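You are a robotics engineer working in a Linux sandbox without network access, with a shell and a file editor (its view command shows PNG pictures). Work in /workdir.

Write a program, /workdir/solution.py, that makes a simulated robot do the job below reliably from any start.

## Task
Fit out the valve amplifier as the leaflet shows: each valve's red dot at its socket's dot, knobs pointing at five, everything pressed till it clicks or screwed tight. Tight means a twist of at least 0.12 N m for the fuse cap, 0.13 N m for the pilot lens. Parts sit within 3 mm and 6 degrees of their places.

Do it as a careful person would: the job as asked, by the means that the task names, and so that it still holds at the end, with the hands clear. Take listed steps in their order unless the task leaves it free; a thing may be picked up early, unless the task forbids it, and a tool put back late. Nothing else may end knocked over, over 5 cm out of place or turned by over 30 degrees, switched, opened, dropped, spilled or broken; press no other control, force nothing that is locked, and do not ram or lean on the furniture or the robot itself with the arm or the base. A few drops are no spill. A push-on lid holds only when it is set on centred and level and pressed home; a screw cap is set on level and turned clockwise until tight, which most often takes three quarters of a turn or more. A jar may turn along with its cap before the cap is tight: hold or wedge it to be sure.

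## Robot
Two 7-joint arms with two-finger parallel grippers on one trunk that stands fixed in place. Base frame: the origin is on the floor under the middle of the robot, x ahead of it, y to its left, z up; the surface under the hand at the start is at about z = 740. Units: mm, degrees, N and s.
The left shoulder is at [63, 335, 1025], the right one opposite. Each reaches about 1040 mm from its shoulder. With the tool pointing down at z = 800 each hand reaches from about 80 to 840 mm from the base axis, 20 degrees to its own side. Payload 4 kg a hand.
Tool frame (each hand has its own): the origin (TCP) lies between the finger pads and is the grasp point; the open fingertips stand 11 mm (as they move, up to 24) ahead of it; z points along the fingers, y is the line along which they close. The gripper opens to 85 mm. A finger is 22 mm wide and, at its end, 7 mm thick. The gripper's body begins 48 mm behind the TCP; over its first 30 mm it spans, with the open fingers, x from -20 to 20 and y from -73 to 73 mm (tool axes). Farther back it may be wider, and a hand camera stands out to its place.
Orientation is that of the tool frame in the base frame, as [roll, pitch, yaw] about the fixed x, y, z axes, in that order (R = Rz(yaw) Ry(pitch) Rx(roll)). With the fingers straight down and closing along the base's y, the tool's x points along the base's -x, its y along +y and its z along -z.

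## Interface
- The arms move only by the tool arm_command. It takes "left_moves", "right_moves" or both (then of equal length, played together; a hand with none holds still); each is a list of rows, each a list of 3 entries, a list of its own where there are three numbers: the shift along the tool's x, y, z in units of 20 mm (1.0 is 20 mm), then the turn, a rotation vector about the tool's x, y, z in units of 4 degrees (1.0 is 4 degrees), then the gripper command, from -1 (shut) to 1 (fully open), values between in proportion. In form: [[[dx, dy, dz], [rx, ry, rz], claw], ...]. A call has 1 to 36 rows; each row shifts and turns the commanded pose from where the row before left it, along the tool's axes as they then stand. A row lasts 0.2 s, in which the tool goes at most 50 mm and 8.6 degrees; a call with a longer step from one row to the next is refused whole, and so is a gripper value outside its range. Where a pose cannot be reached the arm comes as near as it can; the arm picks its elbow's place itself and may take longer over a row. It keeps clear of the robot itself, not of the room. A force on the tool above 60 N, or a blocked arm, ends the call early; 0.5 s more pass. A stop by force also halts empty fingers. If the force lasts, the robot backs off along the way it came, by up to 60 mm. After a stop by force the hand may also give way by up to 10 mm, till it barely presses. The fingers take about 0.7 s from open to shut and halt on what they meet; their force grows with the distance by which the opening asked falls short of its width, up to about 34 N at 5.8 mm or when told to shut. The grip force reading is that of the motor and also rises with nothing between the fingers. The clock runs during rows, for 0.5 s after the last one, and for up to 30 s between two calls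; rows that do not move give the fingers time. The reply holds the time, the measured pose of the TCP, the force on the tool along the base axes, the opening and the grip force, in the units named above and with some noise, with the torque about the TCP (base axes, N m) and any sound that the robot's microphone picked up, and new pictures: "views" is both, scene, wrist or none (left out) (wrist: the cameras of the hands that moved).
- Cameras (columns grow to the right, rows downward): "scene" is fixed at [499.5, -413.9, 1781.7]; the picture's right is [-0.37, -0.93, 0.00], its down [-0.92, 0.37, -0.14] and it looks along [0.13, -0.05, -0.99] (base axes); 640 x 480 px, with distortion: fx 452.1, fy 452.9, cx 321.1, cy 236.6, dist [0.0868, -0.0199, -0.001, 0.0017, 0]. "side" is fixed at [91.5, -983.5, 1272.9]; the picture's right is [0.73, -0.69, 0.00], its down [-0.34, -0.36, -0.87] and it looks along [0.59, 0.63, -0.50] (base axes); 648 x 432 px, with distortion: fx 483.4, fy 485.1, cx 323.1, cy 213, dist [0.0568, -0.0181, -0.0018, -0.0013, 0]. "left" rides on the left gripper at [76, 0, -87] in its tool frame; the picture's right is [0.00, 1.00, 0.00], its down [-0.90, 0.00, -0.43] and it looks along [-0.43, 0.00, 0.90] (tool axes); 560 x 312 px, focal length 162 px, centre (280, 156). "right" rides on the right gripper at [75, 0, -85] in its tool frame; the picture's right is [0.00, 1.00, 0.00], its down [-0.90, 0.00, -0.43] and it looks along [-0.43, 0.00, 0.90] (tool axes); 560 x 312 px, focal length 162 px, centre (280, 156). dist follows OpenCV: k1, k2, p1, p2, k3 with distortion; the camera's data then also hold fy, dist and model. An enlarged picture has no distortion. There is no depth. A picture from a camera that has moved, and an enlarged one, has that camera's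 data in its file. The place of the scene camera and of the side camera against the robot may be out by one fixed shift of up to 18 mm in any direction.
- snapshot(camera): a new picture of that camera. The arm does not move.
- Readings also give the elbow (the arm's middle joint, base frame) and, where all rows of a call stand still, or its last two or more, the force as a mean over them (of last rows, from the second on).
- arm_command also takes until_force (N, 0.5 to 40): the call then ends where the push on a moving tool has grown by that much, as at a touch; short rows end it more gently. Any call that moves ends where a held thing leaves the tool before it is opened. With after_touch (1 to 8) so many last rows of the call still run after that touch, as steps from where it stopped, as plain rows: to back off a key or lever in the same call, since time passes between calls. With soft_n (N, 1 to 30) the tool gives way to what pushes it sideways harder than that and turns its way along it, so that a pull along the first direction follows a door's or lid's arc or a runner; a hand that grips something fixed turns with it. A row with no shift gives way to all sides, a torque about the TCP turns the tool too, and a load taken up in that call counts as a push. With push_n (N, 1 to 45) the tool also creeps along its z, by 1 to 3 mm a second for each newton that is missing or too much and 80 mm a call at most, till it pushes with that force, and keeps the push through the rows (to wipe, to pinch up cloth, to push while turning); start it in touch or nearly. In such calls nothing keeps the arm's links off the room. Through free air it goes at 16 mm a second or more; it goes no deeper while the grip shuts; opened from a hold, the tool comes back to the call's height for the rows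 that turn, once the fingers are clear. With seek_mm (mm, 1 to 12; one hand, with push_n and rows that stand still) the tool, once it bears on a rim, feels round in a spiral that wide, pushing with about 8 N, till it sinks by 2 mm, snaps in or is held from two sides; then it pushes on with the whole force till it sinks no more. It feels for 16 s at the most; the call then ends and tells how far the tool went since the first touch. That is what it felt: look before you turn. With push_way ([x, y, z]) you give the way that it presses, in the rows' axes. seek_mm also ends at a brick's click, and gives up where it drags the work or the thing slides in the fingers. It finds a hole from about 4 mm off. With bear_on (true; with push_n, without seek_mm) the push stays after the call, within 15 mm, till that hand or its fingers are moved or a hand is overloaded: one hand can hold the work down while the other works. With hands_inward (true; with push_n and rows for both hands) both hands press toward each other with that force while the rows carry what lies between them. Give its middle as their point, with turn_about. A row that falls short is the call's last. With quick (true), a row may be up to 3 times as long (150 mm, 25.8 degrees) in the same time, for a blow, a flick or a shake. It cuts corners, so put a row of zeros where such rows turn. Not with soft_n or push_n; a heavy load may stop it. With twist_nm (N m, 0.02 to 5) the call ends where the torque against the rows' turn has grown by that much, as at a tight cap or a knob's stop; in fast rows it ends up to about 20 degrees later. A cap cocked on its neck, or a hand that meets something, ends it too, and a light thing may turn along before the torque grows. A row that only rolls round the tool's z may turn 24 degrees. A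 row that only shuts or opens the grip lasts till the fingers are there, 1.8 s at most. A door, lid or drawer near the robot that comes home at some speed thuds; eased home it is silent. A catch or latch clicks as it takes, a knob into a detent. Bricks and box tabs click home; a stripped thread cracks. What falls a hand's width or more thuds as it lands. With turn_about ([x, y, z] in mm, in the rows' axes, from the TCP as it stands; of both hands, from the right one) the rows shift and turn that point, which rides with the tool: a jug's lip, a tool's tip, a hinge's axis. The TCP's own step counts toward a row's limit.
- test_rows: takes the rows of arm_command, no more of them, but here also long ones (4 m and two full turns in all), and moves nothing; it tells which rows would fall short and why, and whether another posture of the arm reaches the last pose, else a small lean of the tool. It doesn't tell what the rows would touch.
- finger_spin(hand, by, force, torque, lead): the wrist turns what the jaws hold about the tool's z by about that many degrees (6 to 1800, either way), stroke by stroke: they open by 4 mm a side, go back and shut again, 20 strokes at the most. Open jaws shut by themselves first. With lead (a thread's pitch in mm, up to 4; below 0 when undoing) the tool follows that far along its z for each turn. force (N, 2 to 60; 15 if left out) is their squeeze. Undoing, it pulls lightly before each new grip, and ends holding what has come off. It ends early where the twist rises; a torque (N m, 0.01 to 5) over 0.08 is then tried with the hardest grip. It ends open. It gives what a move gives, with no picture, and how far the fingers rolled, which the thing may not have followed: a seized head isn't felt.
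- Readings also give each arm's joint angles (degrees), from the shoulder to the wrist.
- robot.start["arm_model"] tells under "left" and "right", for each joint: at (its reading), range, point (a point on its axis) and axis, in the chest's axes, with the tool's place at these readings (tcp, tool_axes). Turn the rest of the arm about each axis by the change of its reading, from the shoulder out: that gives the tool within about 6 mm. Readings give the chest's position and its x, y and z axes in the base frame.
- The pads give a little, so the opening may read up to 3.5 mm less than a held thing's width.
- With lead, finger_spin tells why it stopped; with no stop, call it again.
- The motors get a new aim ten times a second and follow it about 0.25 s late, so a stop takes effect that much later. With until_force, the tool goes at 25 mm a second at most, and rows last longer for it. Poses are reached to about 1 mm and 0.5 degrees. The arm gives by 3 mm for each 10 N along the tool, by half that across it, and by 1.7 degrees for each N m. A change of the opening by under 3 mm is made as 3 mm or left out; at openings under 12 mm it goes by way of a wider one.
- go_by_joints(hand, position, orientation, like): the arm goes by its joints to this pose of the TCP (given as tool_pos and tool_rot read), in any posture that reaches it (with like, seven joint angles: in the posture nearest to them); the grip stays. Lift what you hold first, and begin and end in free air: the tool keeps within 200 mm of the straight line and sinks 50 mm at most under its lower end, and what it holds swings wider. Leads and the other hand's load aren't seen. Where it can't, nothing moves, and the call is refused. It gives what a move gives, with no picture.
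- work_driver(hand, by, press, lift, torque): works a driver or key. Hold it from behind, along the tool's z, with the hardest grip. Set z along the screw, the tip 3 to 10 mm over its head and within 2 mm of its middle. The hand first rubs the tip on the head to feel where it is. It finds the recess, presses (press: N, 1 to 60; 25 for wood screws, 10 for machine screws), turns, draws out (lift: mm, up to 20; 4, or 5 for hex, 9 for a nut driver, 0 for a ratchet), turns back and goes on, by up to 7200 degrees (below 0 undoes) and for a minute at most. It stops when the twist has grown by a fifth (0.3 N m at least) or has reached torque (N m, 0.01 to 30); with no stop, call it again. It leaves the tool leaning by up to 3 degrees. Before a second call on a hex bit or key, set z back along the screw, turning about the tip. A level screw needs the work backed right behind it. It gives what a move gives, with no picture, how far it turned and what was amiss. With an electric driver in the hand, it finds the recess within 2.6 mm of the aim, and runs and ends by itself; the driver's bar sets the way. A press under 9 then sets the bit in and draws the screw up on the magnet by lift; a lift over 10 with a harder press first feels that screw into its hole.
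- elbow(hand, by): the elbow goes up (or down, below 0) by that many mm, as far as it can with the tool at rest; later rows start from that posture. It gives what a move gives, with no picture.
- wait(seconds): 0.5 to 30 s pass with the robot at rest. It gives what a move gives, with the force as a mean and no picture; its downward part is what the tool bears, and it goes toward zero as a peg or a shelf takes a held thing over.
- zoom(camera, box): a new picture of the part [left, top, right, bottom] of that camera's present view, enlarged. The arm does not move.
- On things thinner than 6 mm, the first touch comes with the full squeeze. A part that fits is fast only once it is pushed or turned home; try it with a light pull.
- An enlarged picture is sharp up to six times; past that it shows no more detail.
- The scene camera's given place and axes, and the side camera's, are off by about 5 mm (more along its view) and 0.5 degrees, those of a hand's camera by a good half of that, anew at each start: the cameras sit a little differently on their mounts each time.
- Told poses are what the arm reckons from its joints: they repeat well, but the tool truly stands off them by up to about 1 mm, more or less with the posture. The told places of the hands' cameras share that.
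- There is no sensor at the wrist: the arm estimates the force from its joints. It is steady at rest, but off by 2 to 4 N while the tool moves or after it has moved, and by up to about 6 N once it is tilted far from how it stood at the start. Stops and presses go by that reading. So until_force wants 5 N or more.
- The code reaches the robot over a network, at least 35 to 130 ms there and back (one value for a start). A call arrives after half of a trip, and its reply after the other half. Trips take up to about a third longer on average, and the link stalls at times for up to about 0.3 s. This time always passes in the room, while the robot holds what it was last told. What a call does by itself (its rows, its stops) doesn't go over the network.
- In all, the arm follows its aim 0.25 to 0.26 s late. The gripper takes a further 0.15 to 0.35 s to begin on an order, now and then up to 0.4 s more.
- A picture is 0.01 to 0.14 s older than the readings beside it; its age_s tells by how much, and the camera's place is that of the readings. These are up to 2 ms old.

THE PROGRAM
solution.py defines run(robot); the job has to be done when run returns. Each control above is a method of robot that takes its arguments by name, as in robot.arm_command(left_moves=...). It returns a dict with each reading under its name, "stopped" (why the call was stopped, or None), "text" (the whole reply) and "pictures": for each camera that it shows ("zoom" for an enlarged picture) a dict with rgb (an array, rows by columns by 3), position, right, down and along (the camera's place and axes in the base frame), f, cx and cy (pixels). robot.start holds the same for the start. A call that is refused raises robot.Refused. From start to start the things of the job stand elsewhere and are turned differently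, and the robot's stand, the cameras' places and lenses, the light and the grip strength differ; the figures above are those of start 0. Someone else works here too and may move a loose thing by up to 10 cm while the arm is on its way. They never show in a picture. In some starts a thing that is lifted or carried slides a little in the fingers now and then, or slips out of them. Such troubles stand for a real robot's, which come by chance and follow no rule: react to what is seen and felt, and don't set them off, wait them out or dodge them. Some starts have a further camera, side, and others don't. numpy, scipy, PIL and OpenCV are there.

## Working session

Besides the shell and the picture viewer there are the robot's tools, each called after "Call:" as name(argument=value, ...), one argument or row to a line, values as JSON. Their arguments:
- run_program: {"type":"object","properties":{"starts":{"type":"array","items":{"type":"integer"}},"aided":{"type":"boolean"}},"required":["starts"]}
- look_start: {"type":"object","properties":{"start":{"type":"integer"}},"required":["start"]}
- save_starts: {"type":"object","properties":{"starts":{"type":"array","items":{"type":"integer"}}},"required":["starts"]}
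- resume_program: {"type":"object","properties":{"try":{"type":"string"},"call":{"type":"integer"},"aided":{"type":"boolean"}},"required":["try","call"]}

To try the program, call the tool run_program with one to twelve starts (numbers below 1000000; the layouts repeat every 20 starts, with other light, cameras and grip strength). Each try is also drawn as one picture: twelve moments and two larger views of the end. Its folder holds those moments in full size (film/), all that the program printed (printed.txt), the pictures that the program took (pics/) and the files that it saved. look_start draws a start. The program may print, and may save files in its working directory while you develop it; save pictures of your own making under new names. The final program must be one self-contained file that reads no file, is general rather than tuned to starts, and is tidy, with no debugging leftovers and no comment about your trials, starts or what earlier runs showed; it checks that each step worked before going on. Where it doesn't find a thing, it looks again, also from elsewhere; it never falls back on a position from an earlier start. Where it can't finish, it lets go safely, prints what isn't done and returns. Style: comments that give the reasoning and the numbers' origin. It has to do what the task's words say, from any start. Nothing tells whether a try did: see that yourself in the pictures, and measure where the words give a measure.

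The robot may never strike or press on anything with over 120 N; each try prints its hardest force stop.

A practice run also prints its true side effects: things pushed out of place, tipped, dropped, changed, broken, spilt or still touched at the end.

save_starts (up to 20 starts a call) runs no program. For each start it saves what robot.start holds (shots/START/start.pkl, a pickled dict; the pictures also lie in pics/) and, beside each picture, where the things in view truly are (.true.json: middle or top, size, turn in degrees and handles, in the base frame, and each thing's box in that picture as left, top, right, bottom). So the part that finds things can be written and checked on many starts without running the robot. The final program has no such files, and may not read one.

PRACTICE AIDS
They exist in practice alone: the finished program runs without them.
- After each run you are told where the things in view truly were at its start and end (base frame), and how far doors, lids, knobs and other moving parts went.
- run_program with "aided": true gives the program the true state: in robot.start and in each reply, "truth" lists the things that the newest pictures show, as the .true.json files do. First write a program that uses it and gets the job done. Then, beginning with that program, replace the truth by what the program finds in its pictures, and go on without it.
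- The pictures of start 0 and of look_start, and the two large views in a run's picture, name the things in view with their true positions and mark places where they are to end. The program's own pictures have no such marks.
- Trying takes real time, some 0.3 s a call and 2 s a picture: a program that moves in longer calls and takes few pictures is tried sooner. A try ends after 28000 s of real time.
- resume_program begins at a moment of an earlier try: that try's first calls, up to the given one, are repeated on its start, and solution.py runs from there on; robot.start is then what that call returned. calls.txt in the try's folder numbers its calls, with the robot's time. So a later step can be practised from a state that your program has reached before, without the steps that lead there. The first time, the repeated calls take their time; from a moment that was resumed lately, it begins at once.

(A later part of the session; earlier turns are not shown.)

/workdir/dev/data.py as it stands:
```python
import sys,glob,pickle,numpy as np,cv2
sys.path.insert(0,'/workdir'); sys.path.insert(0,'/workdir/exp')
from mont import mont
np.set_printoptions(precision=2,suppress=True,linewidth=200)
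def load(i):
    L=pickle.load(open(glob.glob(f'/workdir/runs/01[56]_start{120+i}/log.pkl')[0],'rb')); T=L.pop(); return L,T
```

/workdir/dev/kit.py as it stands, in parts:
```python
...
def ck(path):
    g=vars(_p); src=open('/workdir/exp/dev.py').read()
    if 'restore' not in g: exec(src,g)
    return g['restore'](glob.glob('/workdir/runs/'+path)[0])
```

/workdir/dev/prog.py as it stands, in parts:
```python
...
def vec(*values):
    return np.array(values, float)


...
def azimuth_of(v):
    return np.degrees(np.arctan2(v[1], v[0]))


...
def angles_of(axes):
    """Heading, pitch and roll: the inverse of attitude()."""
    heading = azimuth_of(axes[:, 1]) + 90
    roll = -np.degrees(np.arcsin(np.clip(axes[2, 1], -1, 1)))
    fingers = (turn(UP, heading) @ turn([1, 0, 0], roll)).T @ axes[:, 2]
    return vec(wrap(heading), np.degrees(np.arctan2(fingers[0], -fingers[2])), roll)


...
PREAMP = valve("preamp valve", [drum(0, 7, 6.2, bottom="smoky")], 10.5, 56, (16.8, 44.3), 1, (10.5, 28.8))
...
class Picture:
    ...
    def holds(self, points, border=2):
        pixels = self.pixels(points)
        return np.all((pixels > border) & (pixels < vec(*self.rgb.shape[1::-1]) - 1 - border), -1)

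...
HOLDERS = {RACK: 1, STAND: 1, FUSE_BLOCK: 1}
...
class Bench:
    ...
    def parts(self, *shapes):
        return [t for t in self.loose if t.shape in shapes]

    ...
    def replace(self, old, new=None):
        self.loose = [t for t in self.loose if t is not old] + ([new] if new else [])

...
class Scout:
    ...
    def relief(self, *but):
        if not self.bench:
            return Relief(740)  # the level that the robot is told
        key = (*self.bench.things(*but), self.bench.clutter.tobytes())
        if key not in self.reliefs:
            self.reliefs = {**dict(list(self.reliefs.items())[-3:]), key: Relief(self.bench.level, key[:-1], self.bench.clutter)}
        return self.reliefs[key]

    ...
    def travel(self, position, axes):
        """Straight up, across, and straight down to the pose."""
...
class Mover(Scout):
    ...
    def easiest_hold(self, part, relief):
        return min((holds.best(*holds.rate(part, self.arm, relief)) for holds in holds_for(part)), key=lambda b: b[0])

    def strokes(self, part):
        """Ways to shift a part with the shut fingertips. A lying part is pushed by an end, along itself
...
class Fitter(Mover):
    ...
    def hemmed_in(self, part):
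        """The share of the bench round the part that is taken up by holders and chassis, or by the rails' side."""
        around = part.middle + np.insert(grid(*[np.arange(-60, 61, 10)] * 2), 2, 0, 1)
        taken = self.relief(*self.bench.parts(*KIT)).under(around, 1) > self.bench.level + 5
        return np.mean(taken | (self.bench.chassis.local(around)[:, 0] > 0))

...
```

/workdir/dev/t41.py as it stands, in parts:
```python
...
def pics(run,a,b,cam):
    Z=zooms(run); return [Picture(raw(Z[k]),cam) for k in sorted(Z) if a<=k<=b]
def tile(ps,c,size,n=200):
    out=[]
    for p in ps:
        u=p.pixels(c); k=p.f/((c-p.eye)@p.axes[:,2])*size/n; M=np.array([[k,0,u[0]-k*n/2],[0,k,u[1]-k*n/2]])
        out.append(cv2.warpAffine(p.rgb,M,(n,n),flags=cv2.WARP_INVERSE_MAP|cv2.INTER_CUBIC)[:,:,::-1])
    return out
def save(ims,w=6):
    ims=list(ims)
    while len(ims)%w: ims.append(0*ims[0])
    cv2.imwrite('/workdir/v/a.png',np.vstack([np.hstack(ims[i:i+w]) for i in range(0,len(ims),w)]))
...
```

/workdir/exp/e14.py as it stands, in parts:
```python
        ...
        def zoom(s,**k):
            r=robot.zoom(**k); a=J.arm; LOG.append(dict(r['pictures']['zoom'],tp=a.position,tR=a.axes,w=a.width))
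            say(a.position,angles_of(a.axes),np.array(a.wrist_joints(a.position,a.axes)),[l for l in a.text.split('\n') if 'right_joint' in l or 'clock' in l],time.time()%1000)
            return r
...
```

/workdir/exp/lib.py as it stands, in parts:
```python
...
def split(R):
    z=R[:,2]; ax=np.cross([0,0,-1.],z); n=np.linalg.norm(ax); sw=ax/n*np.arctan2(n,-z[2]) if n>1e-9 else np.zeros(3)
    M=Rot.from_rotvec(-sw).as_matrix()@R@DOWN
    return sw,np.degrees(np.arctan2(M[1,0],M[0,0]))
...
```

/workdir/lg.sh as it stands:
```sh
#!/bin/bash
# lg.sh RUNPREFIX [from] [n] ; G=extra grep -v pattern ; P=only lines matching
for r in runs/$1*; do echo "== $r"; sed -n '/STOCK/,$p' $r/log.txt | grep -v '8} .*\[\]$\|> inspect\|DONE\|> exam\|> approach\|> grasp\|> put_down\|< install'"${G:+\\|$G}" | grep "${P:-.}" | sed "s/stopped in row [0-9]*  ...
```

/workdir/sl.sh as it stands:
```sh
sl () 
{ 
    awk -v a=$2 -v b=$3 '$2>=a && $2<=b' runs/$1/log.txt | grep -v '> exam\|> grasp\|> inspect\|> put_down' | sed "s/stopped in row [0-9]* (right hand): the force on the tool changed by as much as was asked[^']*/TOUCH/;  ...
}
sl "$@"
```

```bash
cd /workdir && sed -n '574,590p' runs/042_start211/calls.txt; ls runs/042_start211; grep -h 'finger {' runs/0[34]*/log.txt | sed "s/'//g" | cut -c1-260 | tail -30; grep -h 'finger' runs/04[0-2]*/log.txt | sed "s/'//g; s/{hand.*lead: 1}//" | grep rolled | cut -c1-200
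```

```text
574 1390.1 s arm_command
575 1391.3 s arm_command
576 1393.2 s arm_command
577 1394.6 s arm_command
578 1397.7 s arm_command
579 1397.9 s snapshot
580 1399.9 s arm_command
581 1403.8 s arm_command
582 1487.8 s finger_spin
583 1546.6 s finger_spin
584 1548.8 s finger_spin
585 1550.9 s finger_spin
586 1552.6 s arm_command
587 1553.9 s arm_command
588 1556.5 s arm_command
589 1556.7 s zoom
590 1559.6 s arm_command
calls.txt
ck_113.pkl
ck_130.pkl
ck_146.pkl
ck_164.pkl
ck_180.pkl
ck_241.pkl
ck_256.pkl
ck_316.pkl
ck_360.pkl
ck_377.pkl
ck_420.pkl
ck_450.pkl
ck_471.pkl
ck_487.pkl
ck_528.pkl
ck_566.pkl
ck_602.pkl
ck_630.pkl
ck_655.pkl
ck_680.pkl
ck_707.pkl
ck_732.pkl
ck_757.pkl
ck_784.pkl
ck_809.pkl
ck_834.pkl
ck_861.pkl
ck_886.pkl
ck_913.pkl
ck_938.pkl
ck_963.pkl
film
film.png
log.txt
pics
printed.txt
solution.py
 513 501       finger {hand: right, by: 720, force: 15, torque: 0.2, lead: 1} [ 677.7 -389.9  835.9] F [-1.2  0.8  1.3] w 28.3 [fingers rolled: 152.0, strokes: 3, stopped: the twist at the wrist rose to the torque asked for]
 557 517       finger {hand: right, by: 720, force: 15, torque: 0.2, lead: 1} [ 728.  -389.9  834.9] F [-0.1 -0.9  2.3] w 30.4 [fingers rolled: 720.0, strokes: 5]
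 570 518       finger {hand: right, by: 720, force: 15, torque: 0.2, lead: 1} [ 727.7 -390.1  834.5] F [-0.1 -0.8  1.5] w 29.6 [fingers rolled: 143.0, strokes: 3, stopped: the twist at the wrist rose to the torque asked for]
 497 472       finger {hand: right, by: 720, force: 15, torque: 0.2, lead: 1} [ 677.8 -389.4  832.6] F [ 0.3 -0.1  0.9] w 28.8 [fingers rolled: 683.0, strokes: 6, stopped: the twist at the wrist rose to the torque asked for]
 532 484       finger {hand: right, by: 720, force: 15, torque: 0.2, lead: 1} [ 727.5 -389.4  831.2] F [ 0.4 -0.2  0.9] w 29.6 [fingers rolled: 682.0, strokes: 6, stopped: the twist at the wrist rose to the torque asked for]
 717 653       finger {hand: right, by: 720, force: 15, torque: 0.2, lead: 1} [ 677.9 -390.2  837.1] F [0.5 0.9 1.2] w 28.5 [fingers rolled: 720.0, strokes: 5]
 735 654       finger {hand: right, by: 720, force: 15, torque: 0.2, lead: 1} [ 678.3 -389.1  837.1] F [0.  2.5 0.7] w 28.5 [fingers rolled: 152.0, strokes: 3, stopped: the twist at the wrist rose to the torque asked for]
 780 669       finger {hand: right, by: 720, force: 15, torque: 0.2, lead: 1} [ 728.3 -390.   830.1] F [ 0.  -0.2  2.1] w 29.5 [fingers rolled: 682.0, strokes: 6, stopped: the twist at the wrist rose to the torque asked for]
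 631 566       finger {hand: right, by: 720, force: 15, torque: 0.2, lead: 1} [ 678.  -390.   832.4] F [ 0.9  0.8 -0.5] w 28.8 [fingers rolled: 684.0, strokes: 6, stopped: the twist at the wrist rose to the torque asked for]
 682 581       finger {hand: right, by: 720, force: 15, torque: 0.2, lead: 1} [ 727.8 -390.2  830.8] F [-0.5  0.9 -1.3] w 29.7 [fingers rolled: 682.0, strokes: 6, stopped: the twist at the wrist rose to the torque asked for]
 846 800       finger {hand: right, by: 720, force: 15, torque: 0.2, lead: 1} [ 678.  -389.7  832.8] F [-0.1  1.2  0.9] w 28.8 [fingers rolled: 683.0, strokes: 6, stopped: the twist at the wrist rose to the torque asked for]
 903 835       finger {hand: right, by: 720, force: 15, torque: 0.2, lead: 1} [ 727.6 -390.   833.7] F [-0.6  0.   2.6] w 30.0 [fingers rolled: 720.0, strokes: 5]
 920 836       finger {hand: right, by: 720, force: 15, torque: 0.2, lead: 1} [ 728.  -390.1  833.5] F [-1.7  0.8  0.4] w 30.8 [fingers rolled: 181.0, strokes: 4, stopped: the twist at the wrist rose to the torque asked for]
 658 583       finger {hand: right, by: 720, force: 15, torque: 0.2, lead: 1} [ 677.9 -390.4  836.7] F [ 2.3  0.  -0.6] w 28.8 [fingers rolled: 720.0, strokes: 5]
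 673 584       finger {hand: right, by: 720, force: 15, torque: 0.2, lead: 1} [ 677.8 -390.4  836.4] F [ 1.8  0.9 -1.7] w 28.8 [fingers rolled: 151.0, strokes: 3, stopped: the twist at the wrist rose to the torque asked for]
 719 599       finger {hand: right, by: 720, force: 15, torque: 0.2, lead: 1} [ 727.5 -390.3  830.6] F [ 2.5 -1.8 -2.3] w 30.8 [fingers rolled: 681.0, strokes: 6, stopped: the twist at the wrist rose to the torque asked for]
 619 515       finger {hand: right, by: 720, force: 15, torque: 0.2, lead: 1} [ 678.2 -389.8  836.8] F [-0.2 -1.2 -2.6] w 28.9 [fingers rolled: 720.0, strokes: 5]
 633 516       finger {hand: right, by: 720, force: 15, torque: 0.2, lead: 1} [ 678.6 -389.4  837.2] F [ 0.6 -0.2 -2.5] w 28.9 [fingers rolled: 152.0, strokes: 3, stopped: the twist at the wrist rose to the torque asked for]
 762 609       finger {hand: right, by: 720, force: 15, torque: 0.2, lead: 1} [ 727.9 -389.9  834. ] F [ 0.2 -0.5 -4.1] w 29.6 [fingers rolled: 720.0, strokes: 6]
 774 610       finger {hand: right, by: 720, force: 15, torque: 0.2, lead: 1} [ 728.2 -389.8  833.4] F [ 0.3 -0.2 -2.6] w 29.6 [fingers rolled: 136.0, strokes: 3, stopped: the twist at the wrist rose to the torque asked for]
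12238 5545       finger {hand: right, by: 720, force: 15, torque: 0.2, lead: 1} [ 677.9 -389.5  837.6] F [-2.  -1.5  1.1] w 28.8 [fingers rolled: 720.0, strokes: 5]
12253 5546       finger {hand: right, by: 720, force: 15, torque: 0.2, lead: 1} [ 677.8 -389.7  836.7] F [-1.6 -2.1  0.6] w 28.8 [fingers rolled: 152.0, strokes: 3, stopped: the twist at the wrist rose to the torque asked for]
13462 6053       finger {hand: right, by: 720, force: 15, torque: 0.2, lead: 1} [ 727.9 -389.9  831.2] F [-2.1 -0.1  0.4] w 30.4 [fingers rolled: 682.0, strokes: 6, stopped: the twist at the wrist rose to the torque asked for]
 647 562       finger {hand: right, by: 720, force: 15, torque: 0.2, lead: 1} [ 678.1 -389.7  832.5] F [ 1.1  0.4 -0.8] w 28.5 [fingers rolled: 684.0, strokes: 6, stopped: the twist at the wrist rose to the torque asked for]
 708 582       finger {hand: right, by: 720, force: 15, torque: 0.2, lead: 1} [ 733.6 -468.2  845.9] F [0.8 0.  1. ] w 27.7 [heard: pop, pop, fingers rolled: 360.0, strokes: 4, stopped: it has come off its thread and is still held]
 748 583       finger {hand: right, by: 720, force: 15, torque: 0.2, lead: 1} [ 732.5 -468.6  878.9] F [-0.5  0.4  2.1] w 0.0 [heard: pop, snap, fingers rolled: 344.0, strokes: 3, stopped: the grip shut on nothing]
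 749 584       finger {hand: right, by: 720, force: 15, torque: 0.2, lead: 1} [ 732.5 -468.6  878.9] F [-0.6  0.5  2.1] w 0.0 [fingers rolled: 0.0, strokes: 0, stopped: the jaws are shut, and hold nothing]
 751 585       finger {hand: right, by: 720, force: 15, torque: 0.2, lead: 1} [ 732.5 -468.6  878.9] F [-0.5  0.5  2.1] w 0.0 [fingers rolled: 0.0, strokes: 0, stopped: the jaws are shut, and hold nothing]
 666 595       finger {hand: right, by: 720, force: 15, torque: 0.2, lead: 1} [ 677.6 -390.8  832.6] F [-0.8  4.6 -0.3] w 28.5 [fingers rolled: 683.0, strokes: 6, stopped: the twist at the wrist rose to the torque asked for]
 719 624       finger {hand: right, by: 720, force: 15, torque: 0.2, lead: 1} [ 727.5 -390.9  830.3] F [-1.4  4.3  1.2] w 29.6 [fingers rolled: 682.0, strokes: 6, stopped: the twist at the wrist rose to the torque asked for]
 619 515       finger  [ 678.2 -389.8  836.8] F [-0.2 -1.2 -2.6] w 28.9 [fingers rolled: 720.0, strokes: 5]
 633 516       finger  [ 678.6 -389.4  837.2] F [ 0.6 -0.2 -2.5] w 28.9 [fingers rolled: 152.0, strokes: 3, stopped: the twist at the wrist rose to the torque asked for]
 762 609       finger  [ 727.9 -389.9  834. ] F [ 0.2 -0.5 -4.1] w 29.6 [fingers rolled: 720.0, strokes: 6]
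 774 610       finger  [ 728.2 -389.8  833.4] F [ 0.3 -0.2 -2.6] w 29.6 [fingers rolled: 136.0, strokes: 3, stopped: the twist at the wrist rose to the torque asked for]
12238 5545       finger  [ 677.9 -389.5  837.6] F [-2.  -1.5  1.1] w 28.8 [fingers rolled: 720.0, strokes: 5]
12253 5546       finger  [ 677.8 -389.7  836.7] F [-1.6 -2.1  0.6] w 28.8 [fingers rolled: 152.0, strokes: 3, stopped: the twist at the wrist rose to the torque asked for]
13462 6053       finger  [ 727.9 -389.9  831.2] F [-2.1 -0.1  0.4] w 30.4 [fingers rolled: 682.0, strokes: 6, stopped: the twist at the wrist rose to the torque asked for]
 647 562       finger  [ 678.1 -389.7  832.5] F [ 1.1  0.4 -0.8] w 28.5 [fingers rolled: 684.0, strokes: 6, stopped: the twist at the wrist rose to the torque asked for]
 708 582       finger  [ 733.6 -468.2  845.9] F [0.8 0.  1. ] w 27.7 [heard: pop, pop, fingers rolled: 360.0, strokes: 4, stopped: it has come off its thread and is still held]
 748 583       finger  [ 732.5 -468.6  878.9] F [-0.5  0.4  2.1] w 0.0 [heard: pop, snap, fingers rolled: 344.0, strokes: 3, stopped: the grip shut on nothing]
 749 584       finger  [ 732.5 -468.6  878.9] F [-0.6  0.5  2.1] w 0.0 [fingers rolled: 0.0, strokes: 0, stopped: the jaws are shut, and hold nothing]
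 751 585       finger  [ 732.5 -468.6  878.9] F [-0.5  0.5  2.1] w 0.0 [fingers rolled: 0.0, strokes: 0, stopped: the jaws are shut, and hold nothing]
 666 595       finger  [ 677.6 -390.8  832.6] F [-0.8  4.6 -0.3] w 28.5 [fingers rolled: 683.0, strokes: 6, stopped: the twist at the wrist rose to the torque asked for]
 719 624       finger  [ 727.5 -390.9  830.3] F [-1.4  4.3  1.2] w 29.6 [fingers rolled: 682.0, strokes: 6, stopped: the twist at the wrist rose to the torque asked for]
```

```bash
cd /workdir && grep -B3 'finger' runs/04[0-2]*/log.txt | grep -A1 'until_force.: 6' | grep -v '^--' | sed "s/'//g; s/{hand.*lead: 1}//; s/stopped in row.*/TOUCH/; s/runs.//; s/.log.txt//; s/  */ /g" | cut -c1-120 | head -30; grep -B1 finger_spin runs/042_start21[12]/calls.txt | cut -d/ -f3
```

```text
041_start192- 591 514 arm_co {until_force: 6.0} [ 677.8 -389.9 839.4] F [ 0.2 -0.2 -1.2] w 18.9 [TOUCH
041_start192: 619 515 finger [ 678.2 -389.8 836.8] F [-0.2 -1.2 -2.6] w 28.9 [fingers rolled: 720.0, strokes: 5]
041_start192- 726 608 arm_co {until_force: 6.0} [ 728.3 -390.8 835. ] F [-0.5 -1. -0.7] w 19.2 [TOUCH
041_start192: 762 609 finger [ 727.9 -389.9 834. ] F [ 0.2 -0.5 -4.1] w 29.6 [fingers rolled: 720.0, strokes: 6]
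041_start197-12203 5544 arm_co {until_force: 6.0} [ 676.9 -390. 838.6] F [-3.6 -1.5 2.1] w 18.3 [TOUCH
041_start197:12238 5545 finger [ 677.9 -389.5 837.6] F [-2. -1.5 1.1] w 28.8 [fingers rolled: 720.0, strokes: 5]
041_start197-13422 6052 arm_co {until_force: 6.0} [ 728. -390. 832.1] F [-1.1 -1.8 2.2] w 20.1 [TOUCH
041_start197:13462 6053 finger [ 727.9 -389.9 831.2] F [-2.1 -0.1 0.4] w 30.4 [fingers rolled: 682.0, strokes: 6, stoppe
042_start211- 609 561 arm_co {until_force: 6.0} [ 678. -389.6 834.3] F [ 0.8 -0.7 0.8] w 18.2 [TOUCH
042_start211: 647 562 finger [ 678.1 -389.7 832.5] F [ 1.1 0.4 -0.8] w 28.5 [fingers rolled: 684.0, strokes: 6, stopped:
042_start212- 633 594 arm_co {until_force: 6.0} [ 677.7 -390.7 833.4] F [-1.5 4.3 0. ] w 18.4 [TOUCH
042_start212: 666 595 finger [ 677.6 -390.8 832.6] F [-0.8 4.6 -0.3] w 28.5 [fingers rolled: 683.0, strokes: 6, stopped:
042_start212- 687 623 arm_co {until_force: 6.0} [ 727.1 -390.7 831.4] F [-0.8 0.9 0.2] w 19.5 [TOUCH
042_start212: 719 624 finger [ 727.5 -390.9 830.3] F [-1.4 4.3 1.2] w 29.6 [fingers rolled: 682.0, strokes: 6, stopped: 
calls.txt-561 1311.6 s arm_command
calls.txt:562 1367.6 s finger_spin
--
calls.txt-581 1403.8 s arm_command
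calls.txt:582 1487.8 s finger_spin
calls.txt:583 1546.6 s finger_spin
calls.txt:584 1548.8 s finger_spin
calls.txt:585 1550.9 s finger_spin
--
calls.txt-594 1336.1 s arm_command
calls.txt:595 1391.8 s finger_spin
--
calls.txt-623 1443.6 s arm_command
calls.txt:624 1499.8 s finger_spin
```

```bash
cd /workdir && P='!\|STOCK\|nudge\|restage\|fit_part' W=190 G='make_room' ./lg.sh 042_start213 1 40;  P='!\|STOCK\|nudge\|restage\|fit_part' W=190 G='make_room' ./lg.sh 042_start216 1 60
```

```text
== runs/042_start213
108 STOCK missing {power: 1}
108 > fit_part rectifier [793.9 -443.7 838.1] yaw-179.9
108 > restage rectifier [688.5 -111.3 756.4] L86 s1.13 [T [-0.5 3.3 -0.4] y-174.0 t94] ([-18.3 0. 71.9], A[0. 80. 0.], 33.00, 53.00)
114 ! grasp the fingers met something on their way to the rectifier
114 ! restage the fingers met something on their way to the rectifier
136 STOCK missing {}
136 > nudge rectifier [688. -111.3 756.4] L88 s0.60 [T [1. 2.3 -0.4] y-175.0 t93] (1.07, rectifier [698.5 -111.7 756.4] L88 [T [-9.5 2.7 -0.4] y-175.0 t93], [682.8 -111.2 795.2], A[88.2 0. 0
155 STOCK missing {}
155 > nudge rectifier [699.9 -111.1 756.4] L89 s0.58 [T [0.1 2.1 -0.4] y-179.0 t94] (1.07, rectifier [715.3 -111.2 756.4] L89 [T [-15.3 2.2 -0.4] y-179.0 t94], [692.2 -111. 795.2], A[-0.7 0.
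173 STOCK missing {}
173 > nudge rectifier [699.8 -111.2 756.4] L90 s0.59 [T [0.2 2.2 -0.4] y-179.0 t94] (1.07, rectifier [715.2 -111.2 756.4] L90 [T [-15.2 2.2 -0.4] y-179.0 t94], [692.1 -111.2 795.2], A[-0.2 0
191 STOCK missing {}
191 > nudge rectifier [700.1 -110.9 756.4] L90 s0.54 [T [-0.1 1.9 -0.4] y-179.0 t94] (1.07, rectifier [715.5 -111. 756.4] L90 [T [-15.5 2. -0.4] y-179.0 t94], [692.4 -110.9 795.2], A[-0.3 0.
210 STOCK missing {}
210 > restage rectifier [715.4 -111.8 756.4] L91 s0.64 [T [0.6 2.8 -0.4] y180.0 t92] ([-15.3 0. 49.9], A[0. 80. 0.], 33.00, 53.00)
255 > fit_part power [794. -545.7 845.1] yaw-179.9
255 > restage power [538.2 -112.8 756.7] L-55 s1.10 [T [0.8 0.8 -0.7] y-142.0 t92] ([-13.8 0. 62.2], A[0. 62. 0.], 33.00, 53.00)
299 > fit_part power [794. -494.7 845.1] yaw-179.9
299 > restage power [657.7 -95.8 756.7] L84 s0.46 [T [0.3 2.8 -0.7] y174.0 t92] ([-15.3 0. 57.6], A[0. 80. 0.], 33.00, 53.00)
356 > fit_part preamp [732.9 -470.8 822.8] yaw-179.9
372 > fit_part preamp [733. -522.8 822.8] yaw-179.9
372 > restage preamp [521.2 -260.1 750.7] L-121 s1.13 [T [-0.2 2.1 -0.7] y152.0 t91] ([-19.4 0. 37.5], A[0. 62. 0.], 21.00, 33.00)
415 > fit_part preamp [733. -574.8 822.8] yaw-179.9
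415 > nudge preamp [748.6 -244. 750.7] L-99 s1.04 [T [0.4 1. -0.7] y-12.0 t91] (4.81, preamp [748.6 -274. 750.7] L-90, [752. -193.5 771.], A[-179.9 -12. 24.], [0.1 -34. 0.], False)
441 STOCK missing {}
466 STOCK missing {}
490 STOCK missing {}
520 STOCK missing {}
545 STOCK missing {}
574 STOCK missing {}
599 STOCK missing {}
624 STOCK missing {}
651 STOCK missing {}
676 STOCK missing {}
701 STOCK missing {}
728 STOCK missing {}
753 STOCK missing {}
778 STOCK missing {}
806 STOCK missing {}
806 ! fit_part the fingers cant get at the preamp
== runs/042_start216
113 STOCK missing {}
113 > fit_part rectifier [795.4 -441.8 839.4] yaw-179.9
129 > fit_part power [795.6 -543.8 846.4] yaw-179.9
129 > restage power [469.7 -144. 758.] L125 s0.98 [T [0.3 -1. -2.] y40.0 t92] ([-13.8 0. 62.2], A[0. 62. 0.], 33.00, 53.00)
137 ! grasp the power is no longer where it was
137 ! restage the power is no longer where it was
144 STOCK missing {}
144 > restage power [470.4 -143.8 758.] L125 s0.91 [T [-0.4 -1.2 -2.] y40.0 t92] ([-13.8 0. 62.2], A[-180. -62. 0.], 33.00, 53.00)
193 > fit_part power [795.5 -492.8 846.4] yaw-179.9
193 > restage power [656.5 -109.7 758.] L-142 s1.06 [T [-0.5 -2.3 -2.] y131.0 t92] ([-15.3 0. 57.6], A[0. 80. 0.], 33.00, 53.00)
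235 > fit_part preamp [734.5 -468.9 824.1] yaw-179.9
253 > fit_part preamp [734.5 -520.9 824.1] yaw-179.9
253 > restage preamp [539.8 -224.3 752.] L90 s1.23 [T [1.2 -1.7 -2.] y1.0 t91] ([-14.1 3. 27.9], A[-90. 0. 90.], 55.86, 75.86)
270 > restage preamp [447.5 -545. 752.] L73 s1.01 [T [-0.5 -1. -2.] y-14.0 t91] ([-18.3 0. 37.4], A[0. 70. 0.], 21.00, 41.00)
311 > fit_part preamp [734.6 -572.9 824.1] yaw-179.9
311 > nudge preamp [703.6 -284.2 752.] L171 s0.93 [T [-0.6 -1.8 -2.] y81.0 t91] (2.63, preamp [673.6 -284.3 752.] L-180, [744.2 -283.6 771.3], A[90.1 -12. 0.], [-34. -0.1 0.], False)
327 STOCK missing {}
327 > nudge preamp [670.9 -284.7 752.] L163 s0.99 [T [0.1 -2.3 -2.] y76.0 t91] (3.83, preamp [700.9 -284.7 752.] L180, [631.4 -284.5 769.5], A[90. 0. 0.], [34. 0. 0.], False)
343 STOCK missing {}
343 > nudge preamp [704.7 -284.4 752.] L164 s0.94 [T [-0.7 -1.6 -2.] y76.0 t91] (2.21, preamp [674.7 -284.5 752.] L-180, [745.2 -287. 771.3], A[90.1 -12. 0.], [-34. -0.1 0.], False)
359 STOCK missing {}
359 > nudge preamp [671.5 -286.6 752.] L159 s0.98 [T [0.5 -1.4 -2.] y70.0 t91] (3.83, preamp [701.5 -286.6 752.] L180, [632.2 -284.8 769.5], A[90. 0. 0.], [34. 0. 0.], False)
375 STOCK missing {}
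375 > nudge preamp [704.3 -285.9 752.] L162 s0.95 [T [0.7 -1.1 -2.] y73.0 t91] (3.21, preamp [674.3 -285.9 752.] L-180, [744.7 -285.4 771.3], A[90.1 -12. 0.], [-34. -0.1 0.], False)
392 STOCK missing {}
392 > nudge preamp [676.8 -286.8 752.] L160 s0.95 [T [0.2 -1.2 -2.] y70.0 t91] (3.83, preamp [706.8 -286.8 752.] L180, [637.5 -285.2 769.5], A[90. 0. 0.], [34. 0. 0.], False)
407 STOCK missing {}
407 > nudge preamp [709.9 -284.6 752.] L159 s1.06 [T [-0.9 -2.4 -2.] y72.0 t91] (3.21, preamp [679.9 -284.6 752.] L-180, [750.2 -285.4 771.3], A[90.1 -12. 0.], [-34. -0.1 0.], False)
422 STOCK missing {}
422 > nudge preamp [682.6 -285.7 752.] L158 s1.03 [T [-0.6 -2.3 -2.] y69.0 t90] (4.50, preamp [712.6 -285.7 752.] L180, [643.3 -283.4 769.5], A[90. 0. 0.], [34. 0. 0.], False)
438 STOCK missing {}
438 > nudge preamp [715.4 -284.9 752.] L164 s0.93 [T [-0.4 -1.1 -2.] y74.0 t91] (2.63, preamp [685.4 -285. 752.] L-180, [756. -287.6 771.3], A[90.1 -12. 0.], [-34. -0.1 0.], False)
453 STOCK missing {}
453 > nudge preamp [685.3 -284.9 752.] L157 s1.04 [T [-0.3 -2.1 -2.] y70.0 t91] (6.50, preamp [715.3 -284.9 752.] L180, [646. -282.2 769.5], A[90. 0. 0.], [34. 0. 0.], False)
468 STOCK missing {}
468 > nudge preamp [718.4 -283.9 752.] L160 s1.06 [T [-0.4 -2.1 -2.] y73.0 t91] (2.63, preamp [688.4 -284. 752.] L-180, [758.7 -288.5 771.3], A[90.1 -12. 0.], [-34. -0.1 0.], False)
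483 STOCK missing {}
483 > nudge preamp [686.1 -286.1 752.] L156 s1.07 [T [-0.1 -1.9 -2.] y68.0 t91] (4.50, preamp [716.1 -286.1 752.] L180, [647. -282.5 769.5], A[90. 0. 0.], [34. 0. 0.], False)
498 STOCK missing {}
498 > nudge preamp [718.8 -284.5 752.] L159 s1.04 [T [0.2 -2.5 -2.] y71.0 t91] (3.21, preamp [688.8 -284.6 752.] L-180, [759. -285.6 771.3], A[90.1 -12. 0.], [-34. -0.1 0.], False)
513 STOCK missing {}
513 > nudge preamp [690.3 -285.6 752.] L159 s1.03 [T [-0.3 -1.4 -2.] y68.0 t90] (3.83, preamp [720.3 -285.6 752.] L180, [651. -283.7 769.5], A[90. 0. 0.], [34. 0. 0.], False)
529 STOCK missing {}
529 > nudge preamp [722.4 -283.9 752.] L163 s0.93 [T [-0.4 -1.1 -2.] y73.0 t91] (2.21, preamp [692.4 -284. 752.] L-180, [762.9 -286.9 771.3], A[90.1 -12. 0.], [-34. -0.1 0.], False)
544 STOCK missing {}
544 > nudge preamp [690.7 -285.2 752.] L156 s1.07 [T [-0.7 -1.8 -2.] y69.0 t91] (6.50, preamp [720.7 -285.2 752.] L180, [651.6 -281.8 769.5], A[90. 0. 0.], [34. 0. 0.], False)
559 STOCK missing {}
559 ! fit_part no preamp could be fitted
```

```bash
cd /workdir/dev && cat t31.py | head -20; cat > t50.py <<'E'
from t41 import *
ims=[]
for run,c,pt in (('042_start213',441,(750,-250)),('042_start216',327,(700,-270))):
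    J=ck(f'{run}/ck_{c}.pkl'); B=J.bench
    print(run,[(t.shape.name,t.foot.round(),round(t.yaw)) for t in B.parts(*HOLDERS)],B.chassis.foot)
    P=pics(run,0,c,J.arm.camera); p=vec(*pt,760)
    P=[q for q in P if q.eye[2]>1050 and q.holds(p[None],60)[0]]
    ims+=tile(P[-1:],p,330,400)
save(ims,2)
E
python3 t50.py
```

```text
from kit import *
import re
def zooms(run):
    calls=[int(l.split()[0]) for l in open(f'/workdir/runs/{run}/calls.txt') if l.strip().endswith('zoom')]
    fs=sorted(glob.glob(f'/workdir/runs/{run}/pics/*_zoom.json'),key=lambda f:int(os.path.basename(f).split('_')[0]))
    assert len(calls)==len(fs),(len(calls),len(fs))
    return dict(zip(calls,fs))
def raw(f):
    d=json.load(open(f)); d['rgb']=cv2.imread(f[:-4]+'png')[:,:,::-1].copy(); return d
if __name__=='__main__':
  D=[]
  for run in sorted(os.path.basename(r) for r in glob.glob('/workdir/runs/03[89]_start*')):
    try: Z=zooms(run)
    except AssertionError as e: print(run,e); continue
    cks=sorted(glob.glob(f'/workdir/runs/{run}/ck_*.pkl'),key=lambda f:int(f.split('_')[-1][:-4]))
    if not cks: continue
    J=ck(cks[0].split('runs/')[1]); cam=J.arm.camera; ch=J.bench.chassis
    for l in open(f'/workdir/runs/{run}/log.txt'):
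        m=re.match(r'\s*\d+\s+(\d+) < inspect (\w+) valve \[([^\]]*)\] yaw(\S+) .*\[T +\[([^\]]*)\] y(\S+) t(\d+)',l)
        if m:
042_start213 [('valve rack', array([ 645., -217.,  740.]), 0), ('rail stand', array([ 815., -223.,  740.]), 179), ('fuse block', array([ 552., -738.,  740.]), 108)] [ 738.9 -490.8  793.4]
042_start216 [('valve rack', array([ 646., -213.,  741.]), 0), ('rail stand', array([ 821., -175.,  741.]), 2), ('fuse block', array([ 612., -753.,  741.]), 76)] [ 740.5 -488.9  794.7]
```

View /workdir/v/a.png

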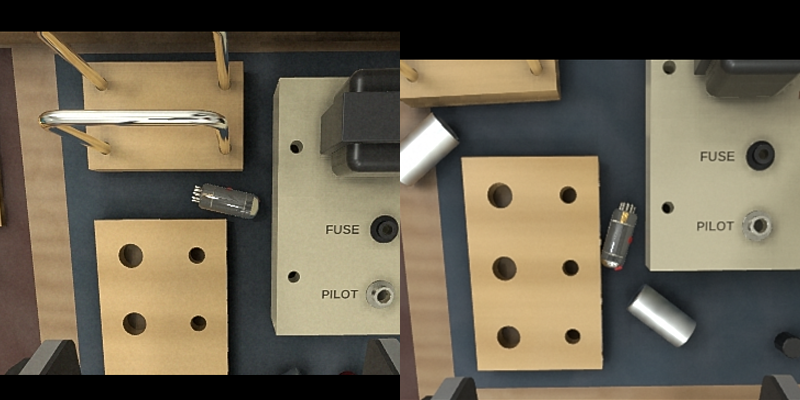

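```bash
cd /workdir/dev && cat t19.py; cat > t51.py <<'E'
from kit import *
for run,c in (('042_start213',415),('042_start213',441),('042_start216',311)):
    J=ck(f'{run}/ck_{c}.pkl'); B=J.bench; part=B.parts(PREAMP)[0]; t0=time.time()
    print(run,c,part.middle,azimuth_of(part.axes[:,2]),J.easiest_hold(part,J.relief(part))[0])
    for s in sorted(J.strokes(part),key=lambda s:s.cost):
        h=J.easiest_hold(s.after,J.relief(part))
        print('  %.1f'%s.cost,s.travel.round(),s.rolled,angles_of(s.axes).round(),'hold %.1f w%.0f'%(h[0],h[1].width),'hem %.2f'%J.hemmed_in(s.after))
    print(time.time()-t0)
E
python3 t51.py; cd ..; W=200 ./sl.sh 042_start213 136 210 | grep -v 'exam\|STOCK\|look_ag\|make_room'
```

```text
from kit import *
# dry run of the planner with the real travel / look
class Dry(Fitter):
    note=''
    def look_again(s,*a): pass
    def approach(s,part,p,a,o): s.rise(); s.arm.grip(o); s.travel(p,a)
    def grasp(s,part,hold):
        s.arm.next_width=hold.width; Fitter.grasp(s,part,hold)
    def let_go(s,o): s.note+=' A%s o%.0f'%(angles_of(s.arm.aim[1]).round(),o); Fitter.let_go(s,o)
    def examine(s,p):
        s.arm.opening=85; s.close_look(p); way=azimuth_of(p.axes[:,2])
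        s.note+=' at%s'%p.middle[:2].round()
        if not p.standing:
            if p.shape.dot: s.close_look(p,way+vec(90,-90,45,-45,135,-135))
            if p.shape is CAN:
                for e in (0,180):
                    s.close_look(p,[way+e]); eye=s.arm.aim[0]+s.arm.aim[1]@s.arm.eye; c=unit(eye-p.middle)@level(way+e)
                    if c<0.45: print('   steep lid view',p.middle,c)
            return lying(p.shape,vec(*p.middle[:2],s.bench.level),azimuth_of(p.axes[:,2]))
        if p.shape.dot:
            p=p.moved(0,turn(UP,np.random.uniform(0,360))) if s.was_lying else p
            s.close_look(p,p.yaw+vec(0,20,-20,180,40,-40,150,-150))
        return p
    def insert(s,p,a,h): s.arm.go(p,a)
    def set_right(s,h):
        s.arm.opening=85; s.close_look(h)
        if h.shape.dot: s.close_look(h,h.yaw+vec(0,15,-15))
    def nudge(s,part,st): s.travel(st.start+31*UP,st.axes); s.bench.replace(part,st.after); shove(s.bench,part,st); s.note+=' c%.1f %s %s rolled=%s'%(st[0],st[4].round(),angles_of(st[3]).round(),st[5])
def shove(B,part,st):
    d=st.after.middle-part.middle; L=np.linalg.norm(d); u=d/L
    for o in B.parts(*KIT):
        v=o.middle-part.middle
        if o is not st.after and not o.standing and np.linalg.norm(v-u*(v@u))<18 and 0<v@u<L+56: B.replace(o,o.moved(u*(L+56-v@u)))
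class DryArm(Arm):
    next_width=0
    def follow(s,poses,step=40,**o):
        s.aim=poses[-1]; s.position,s.axes=s.aim; s.width=s.opening or s.next_width; return True
    def grip(s,o): s.opening=o; s.width=o or s.next_width
    def picture(s,*a): return None
    def feel(s,p,f=6): s.position=p+SLIDE*UP; s.aim=s.position,s.axes; return True
def dry(i):
    J=Dry(FakeRobot(i)); J.bench=bench(i); J.arm.__class__=DryArm; J.was_lying=False
    B=J.bench
    if not B.parts(RAIL):
        for st in B.parts(STAND): B.loose+=[upright(RAIL,st.at(vec(x,0,4)),st.yaw+90) for x in (-24,24)]
    if B.missing(RECTIFIER)<0:
        r=[t for t in B.parts(RECTIFIER) if t.standing][0]; r.shape=POWER
    return J
if __name__=='__main__':
  V='-v' in sys.argv; Q='-q' in sys.argv
  for i in [int(a) for a in sys.argv[1:] if a[0]!='-']:
    J=dry(i); t0=time.time(); n=0; print('== layout',i,{k.name:J.bench.missing(k) for k in {**HOLDERS,**KIT} if J.bench.missing(k)})
    for p in [] if Q else J.bench.parts(*KIT):
        try: J.examine(p)
        except Trouble as e: print('  LOOKFAIL',p.shape.name,p.middle,e)
    for shape,place in STEPS[:6]+STEPS[-2:] if Q else STEPS:
        home=J.home_of(shape,place)
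        for k in range(6):
            J.note=''
            try: move,*args=J.plan(home); J.was_lying=not args[0].standing; r=move(*args); n+=1
            except Trouble as e: print('  FAIL',shape.name,e,[p.middle.round() for p in J.bench.parts(shape)]); J.held=None; break
            if V or move.__name__=='nudge' or args[0].shape is not shape or k>2 or 'via' in J.note: print('  ',move.__name__,args[0].shape.name,args[0].middle[:2].round(),'S' if args[0].standing else 'L',J.note,flush=True)
            if r: break
    print('   moves',n,'%.0fs'%(time.time()-t0),flush=True)
042_start213 415 [ 748.6 -244.   750.7] -99.2823042375155 inf
  4.8 [  0. -34.   0.] False [-180.  -12.   24.] hold inf w21 hem 0.83
  4.9 [ -0. -34.   0.] False [179. -12.  24.] hold inf w21 hem 0.83
  6.6 [ -5. -34.  -0.] False [171. -24.  24.] hold inf w21 hem 0.87
1.7862091064453125
042_start213 441 [ 749.7 -270.5  750.7] -102.51665166889279 inf
0.6659479141235352
042_start216 311 [ 703.6 -284.2  752. ] 170.75765976728252 inf
  2.6 [-34.  -0.   0.] False [ 90. -12.   0.] hold 12.2 w56 hem 0.60
  2.6 [-34.   0.   0.] False [ 90. -12.   0.] hold 12.2 w56 hem 0.60
  2.8 [34.  0.  0.] False [90.  0.  0.] hold 12.2 w56 hem 0.83
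  2.8 [34.  0.  0.] False [90.  0.  0.] hold 12.2 w56 hem 0.83
  3.1 [-59.  -0.   0.] False [ 90. -12.   0.] hold inf w21 hem 0.55
  3.1 [-59.   0.   0.] False [ 90. -12.   0.] hold inf w21 hem 0.55
  3.3 [59.  0.  0.] False [90.  0.  0.] hold 12.2 w56 hem 0.85
  3.3 [59.  0.  0.] False [90.  0.  0.] hold 12.2 w56 hem 0.85
  3.7 [89.  0.  0.] False [90.  0.  0.] hold inf w21 hem 0.92
  3.7 [89.  0.  0.] False [90.  0.  0.] hold inf w21 hem 0.92
  4.3 [-34.   5.   0.] False [-99.  12.   0.] hold inf w21 hem 0.67
  7.6 [-89.  -0.   0.] False [ 90. -12.   0.] hold 12.2 w56 hem 0.48
  7.6 [-89.   0.   0.] False [ 90. -12.   0.] hold 12.2 w56 hem 0.48
  8.1 [-124.   -0.    0.] False [ 90. -12.   0.] hold inf w21 hem 0.30
  8.1 [-124.    0.    0.] False [ 90. -12.   0.] hold inf w21 hem 0.30
2.178609609603882
136 > nudge rectifier [688. -111.3 756.4] L88 s0.60 [T [1. 2.3 -0.4] y-175.0 t93] (1.07, rectifier [698.5 -111.7 756.4] L88 [T [-9.5 2.7 -0.4] y-175.0 t93], [682.8 -111.2 795.2], A[88.2 0. 0.], [21. -
141 {until_force: 6.0} [684. -111.9 796.1] F [0.6 -1. 1.4] w 0.0 [TOUCH]
142 MOVED rectifier [688.0, -108.0, 756.0] -174.0 94 -> [699.0, -109.0, 756.0] -180.0 93
142 {push_n: 5} [705. -112.3 795.8] F [0.1 -0.9 5.5] w 0.0 []
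155 > nudge rectifier [699.9 -111.1 756.4] L89 s0.58 [T [0.1 2.1 -0.4] y-179.0 t94] (1.07, rectifier [715.3 -111.2 756.4] L89 [T [-15.3 2.2 -0.4] y-179.0 t94], [692.2 -111. 795.2], A[-0.7 0. 0.], [30.
160 MOVED rectifier [699.0, -109.0, 756.0] -180.0 93 -> [701.0, -109.0, 756.0] -179.0 93
160 {until_force: 6.0} [693.2 -110.8 793.9] F [0.5 -0.6 6.] w 0.0 []
173 > nudge rectifier [699.8 -111.2 756.4] L90 s0.59 [T [0.2 2.2 -0.4] y-179.0 t94] (1.07, rectifier [715.2 -111.2 756.4] L90 [T [-15.2 2.2 -0.4] y-179.0 t94], [692.1 -111.2 795.2], A[-0.2 0. 0.], [30
178 {until_force: 6.0} [693.7 -111.7 793.8] F [0.1 -1.6 5.6] w 0.0 []
191 > nudge rectifier [700.1 -110.9 756.4] L90 s0.54 [T [-0.1 1.9 -0.4] y-179.0 t94] (1.07, rectifier [715.5 -111. 756.4] L90 [T [-15.5 2. -0.4] y-179.0 t94], [692.4 -110.9 795.2], A[-0.3 0. 0.], [30.
196 {until_force: 6.0} [693.7 -111.3 793.7] F [0.8 0.4 1.6] w 0.0 [TOUCH]
197 MOVED rectifier [701.0, -109.0, 756.0] -179.0 93 -> [716.0, -109.0, 756.0] 180.0 92
197 {push_n: 5} [725.1 -111.5 793.5] F [1.3 -0.8 4.7] w 0.0 []
210 > restage rectifier [715.4 -111.8 756.4] L91 s0.64 [T [0.6 2.8 -0.4] y180.0 t92] ([-15.3 0. 49.9], A[0. 80. 0.], 33.00, 53.00)
```

```bash
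cd /workdir && cat > solution.py <<'E'
def run(robot):
    s=robot.start
    print(s['text'][:900])
    r=robot.finger_spin(hand="right", by=720, force=15, torque=0.2, lead=1)
    print('\n'.join(l for l in r['text'].split('\n') if not l.startswith(('left','chest'))))
E
```

```text
(no output)
```

Call:
resume_program(
  try="042_start211",
  call=581,
)

```text
start 211: the program ran to its end; ended at 1488 s after 1 calls; force stops 0; side effects: va can0 is still touched; picture: runs/043_start211/film.png
truly, at the start (base frame, mm): pilot bulb middle [613.0, -609.0, 752.0], turned -99.0 degrees; guard rail middle [781.0, -177.0, 814.0], turned -13.0 degrees; guard rail middle [828.0, -187.0, 814.0], turned -13.0 degrees; rectifier valve middle [661.0, -170.0, 791.0], turned -76.0 degrees; power valve middle [603.0, -158.0, 798.0], turned -141.0 degrees; power valve middle [544.0, -146.0, 798.0], turned -41.0 degrees; preamp valve middle [705.0, -231.0, 750.0], turned -15.0 degrees; shield can middle [566.0, -322.0, 754.0], turned 131.0 degrees; preamp valve middle [592.0, -213.0, 782.0], turned -56.0 degrees; shield can middle [446.0, -594.0, 754.0], turned 109.0 degrees; preamp valve middle [494.0, -158.0, 750.0], turned -27.0 degrees; shield can middle [457.0, -346.0, 754.0], turned 155.0 degrees; pointer knob middle [450.0, -482.0, 750.0], turned 73.0 degrees; pointer knob middle [531.0, -592.0, 750.0], turned 44.0 degrees; pointer knob middle [577.0, -730.0, 750.0], turned -104.0 degrees; fuse cap middle [544.0, -493.0, 750.0], turned -61.0 degrees
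truly, at the end (base frame, mm): pilot bulb middle [678.0, -389.0, 806.0], turned -99.0 degrees; guard rail middle [781.0, -177.0, 814.0], turned -13.0 degrees; guard rail middle [828.0, -187.0, 814.0], turned -13.0 degrees; rectifier valve middle [795.0, -440.0, 838.0], turned -90.0 degrees; power valve middle [795.0, -544.0, 845.0], turned -93.0 degrees; power valve middle [795.0, -495.0, 845.0], turned -90.0 degrees; preamp valve middle [734.0, -522.0, 823.0], turned -90.0 degrees; shield can middle [734.0, -469.0, 828.0], turned 47.0 degrees; preamp valve middle [734.0, -469.0, 823.0], turned -90.0 degrees; shield can middle [734.0, -521.0, 828.0], turned -138.0 degrees; preamp valve middle [734.0, -573.0, 823.0], turned -89.0 degrees; shield can middle [734.0, -573.0, 826.0], turned -90.0 degrees; pointer knob middle [450.0, -482.0, 750.0], turned 73.0 degrees; pointer knob middle [531.0, -592.0, 750.0], turned 44.0 degrees; pointer knob middle [577.0, -730.0, 750.0], turned -104.0 degrees; fuse cap middle [727.0, -389.0, 808.0], turned -45.0 degrees
clock: 1403.8
left_tool_pos: [380.3, 479.6, 1080.1]
left_tool_rot: [-179.9, 0.0, 180.0]
left_force: [-0.1, -1.4, -3.2]
left_mean force: [-0.09, -1.27, -3.15]
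left_wrist_torque: [0.11, 0.26, 0.15]
left_width: 85.1
left_finger_force: 0.1
left_joint angles: [-83.8, 26.9, -87.9, 92.3, 26.9, 87.0, 174.7]
left_elbow: [67.9, 514.9, 1402.8]
right_tool_pos: [728.3, -390.0, 829.9]
right_tool_rot: [-179.9, 0.1, -0.2]
right_force: [0.3, 0.1, 4.6]
right_mean force: [0.33, 0.14, 4.61]
right_wrist_torque: [-0.06, 0.13, 0.05]
right_width: 19.4
right_finger_force: 40.6
right_joint angles: [-3.3, 61.3, 6.1, 44.9, -5.7, 74.1, 7.5]
right_elbow: [428.9, -356.0, 1225.9]
right joints allow a turn about the tool's z of: [200.0, -180.0]
chest position: [-0.1, 0.0, 1024.8]
chest axes: [[1.0, 0.0, 0.0001], [0.0, 1.0, 0.0], [-0.0001, 0.0, 1.0]]
clock: 1487.8
right_tool_pos: [733.5, -468.2, 845.6]
right_tool_rot: [-180.0, -0.2, 151.7]
right_force: [0.8, 0.0, 1.0]
right_wrist_torque: [-0.1, 0.08, -0.06]
right_width: 27.7
right_finger_force: 40.8
right_joint angles: [-17.2, 65.7, -21.4, 35.0, 19.6, 81.6, 156.7]
right_elbow: [423.9, -448.0, 1200.0]
heard: pop, pop
fingers rolled: 360.0
strokes: 4
stopped: it has come off its thread and is still held
```

```bash
cd /workdir && cat > solution.py <<'E'
def run(robot):
    s=robot.start
    robot.zoom(camera='right',box=[200,130,360,219])
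    for i in range(5):
        r=robot.finger_spin(hand="right", by=140, force=15, torque=0.2, lead=1)
        print(' | '.join(l.replace('right_','') for l in r['text'].split('\n') if not l.startswith(('left','chest','right_elbow','right_finger'))))
        robot.zoom(camera='right',box=[200,130,360,219])
        if abs(r['right_tool_pos'][1]+390)>5: break
E
```

```text
(no output)
```

Call:
resume_program(
  try="042_start211",
  call=581,
)

```text
start 211: the program ran to its end; ended at 1450 s after 5 calls; force stops 0; side effects: va chassis is still touched; picture: runs/044_start211/film.png
truly, at the start (base frame, mm): pilot bulb middle [613.0, -609.0, 752.0], turned -99.0 degrees; guard rail middle [781.0, -177.0, 814.0], turned -13.0 degrees; guard rail middle [828.0, -187.0, 814.0], turned -13.0 degrees; rectifier valve middle [661.0, -170.0, 791.0], turned -76.0 degrees; power valve middle [603.0, -158.0, 798.0], turned -141.0 degrees; power valve middle [544.0, -146.0, 798.0], turned -41.0 degrees; preamp valve middle [705.0, -231.0, 750.0], turned -15.0 degrees; shield can middle [566.0, -322.0, 754.0], turned 131.0 degrees; preamp valve middle [592.0, -213.0, 782.0], turned -56.0 degrees; shield can middle [446.0, -594.0, 754.0], turned 109.0 degrees; preamp valve middle [494.0, -158.0, 750.0], turned -27.0 degrees; shield can middle [457.0, -346.0, 754.0], turned 155.0 degrees; pointer knob middle [450.0, -482.0, 750.0], turned 73.0 degrees; pointer knob middle [531.0, -592.0, 750.0], turned 44.0 degrees; pointer knob middle [577.0, -730.0, 750.0], turned -104.0 degrees; fuse cap middle [544.0, -493.0, 750.0], turned -61.0 degrees
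truly, at the end (base frame, mm): glass fuse middle [729.0, -390.0, 798.0], turned -52.0 degrees; guard rail middle [781.0, -177.0, 814.0], turned -13.0 degrees; guard rail middle [828.0, -187.0, 814.0], turned -13.0 degrees; rectifier valve middle [796.0, -446.0, 840.0], turned -91.0 degrees; power valve middle [795.0, -545.0, 845.0], turned -93.0 degrees; power valve middle [795.0, -494.0, 845.0], turned -90.0 degrees; shield can middle [734.0, -470.0, 826.0], turned 46.0 degrees; shield can middle [734.0, -522.0, 826.0], turned -139.0 degrees; shield can middle [734.0, -574.0, 826.0], turned -90.0 degrees; pointer knob middle [450.0, -482.0, 750.0], turned 73.0 degrees; pointer knob middle [531.0, -592.0, 750.0], turned 44.0 degrees; pointer knob middle [577.0, -730.0, 750.0], turned -104.0 degrees; fuse cap middle [728.0, -390.0, 808.0], turned 135.0 degrees; pilot lens middle [678.0, -390.0, 811.0], turned 137.0 degrees; valve amplifier chassis middle [740.0, -490.0, 798.0], turned -90.0 degrees; amplifier leaflet middle [979.0, -508.0, 948.0], turned -90.0 degrees
clock: 1412.4 | tool_pos: [727.7, -390.1, 827.5] | tool_rot: [-180.0, 0.1, -140.0] | force: [0.8, -0.1, 0.5] | mean force: [0.47, 0.29, 1.88] | wrist_torque: [0.12, 0.07, -0.02] | width: 29.6 | joint angles: [4.2, 62.6, 28.6, 46.1, -26.0, 75.9, -123.3] | fingers rolled: 140.0 | strokes: 2
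clock: 1449.6 | tool_pos: [732.1, -427.3, 857.9] | tool_rot: [-178.4, -0.4, -55.1] | force: [-0.5, -0.6, 2.3] | wrist_torque: [0.15, -0.03, -0.06] | width: 85.5 | joint angles: [-5.0, 60.0, 11.8, 42.8, -11.4, 76.6, -41.7] | stopped: the force on the tool changed by as much as was asked; the commanded pose is now the measured one | fingers rolled: 40.0 | strokes: 1
```

```bash
cd /workdir && cat > solution.py <<'E'
def run(robot):
    def cmd(tag,rows,**o):
        r=robot.arm_command(right_moves=rows,views='none',**o)
        print(tag,r['clock'],r['right_tool_pos'],r['right_tool_rot'][2],'F',r['right_force'],'T',r['right_wrist_torque'],r['right_width'],(r['stopped'] or '')[:60],[l for l in r['text'].split('\n') if 'heard' in l]); return r
    Z=[0,0,0]; OPEN=29/42.5-1
    cmd('up',[[[0,0,-4.6/20],Z,-1],[Z,Z,-1],[Z,Z,-1]])
    for i in range(7):
        cmd('open',[[Z,Z,OPEN]]) if i else 0
        y=robot.wait(seconds=0.5)['right_tool_rot'][2]
        if i: cmd('back',[[Z,[0,0,(y-70)/4/8],OPEN]]*8+[[Z,Z,OPEN]]); cmd('shut',[[Z,Z,-1]])
        r=cmd('TURN',[[[0,0,6/360/20],[0,0,1.5],-1]]*(23 if i else 12)+[[Z,Z,-1]]*2,twist_nm=0.17)
        if r['stopped']: break
    cmd('rest',[[Z,Z,-1]]*3)
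    for i in range(6):
        cmd('more',[[Z,[0,0,0.25],-1]]*2+[[Z,Z,-1]]*2)
    cmd('open',[[Z,Z,OPEN]]); cmd('up',[[[0,0,-2],Z,OPEN]]*3)
    robot.snapshot(camera='right')
E
```

```text
(no output)
```

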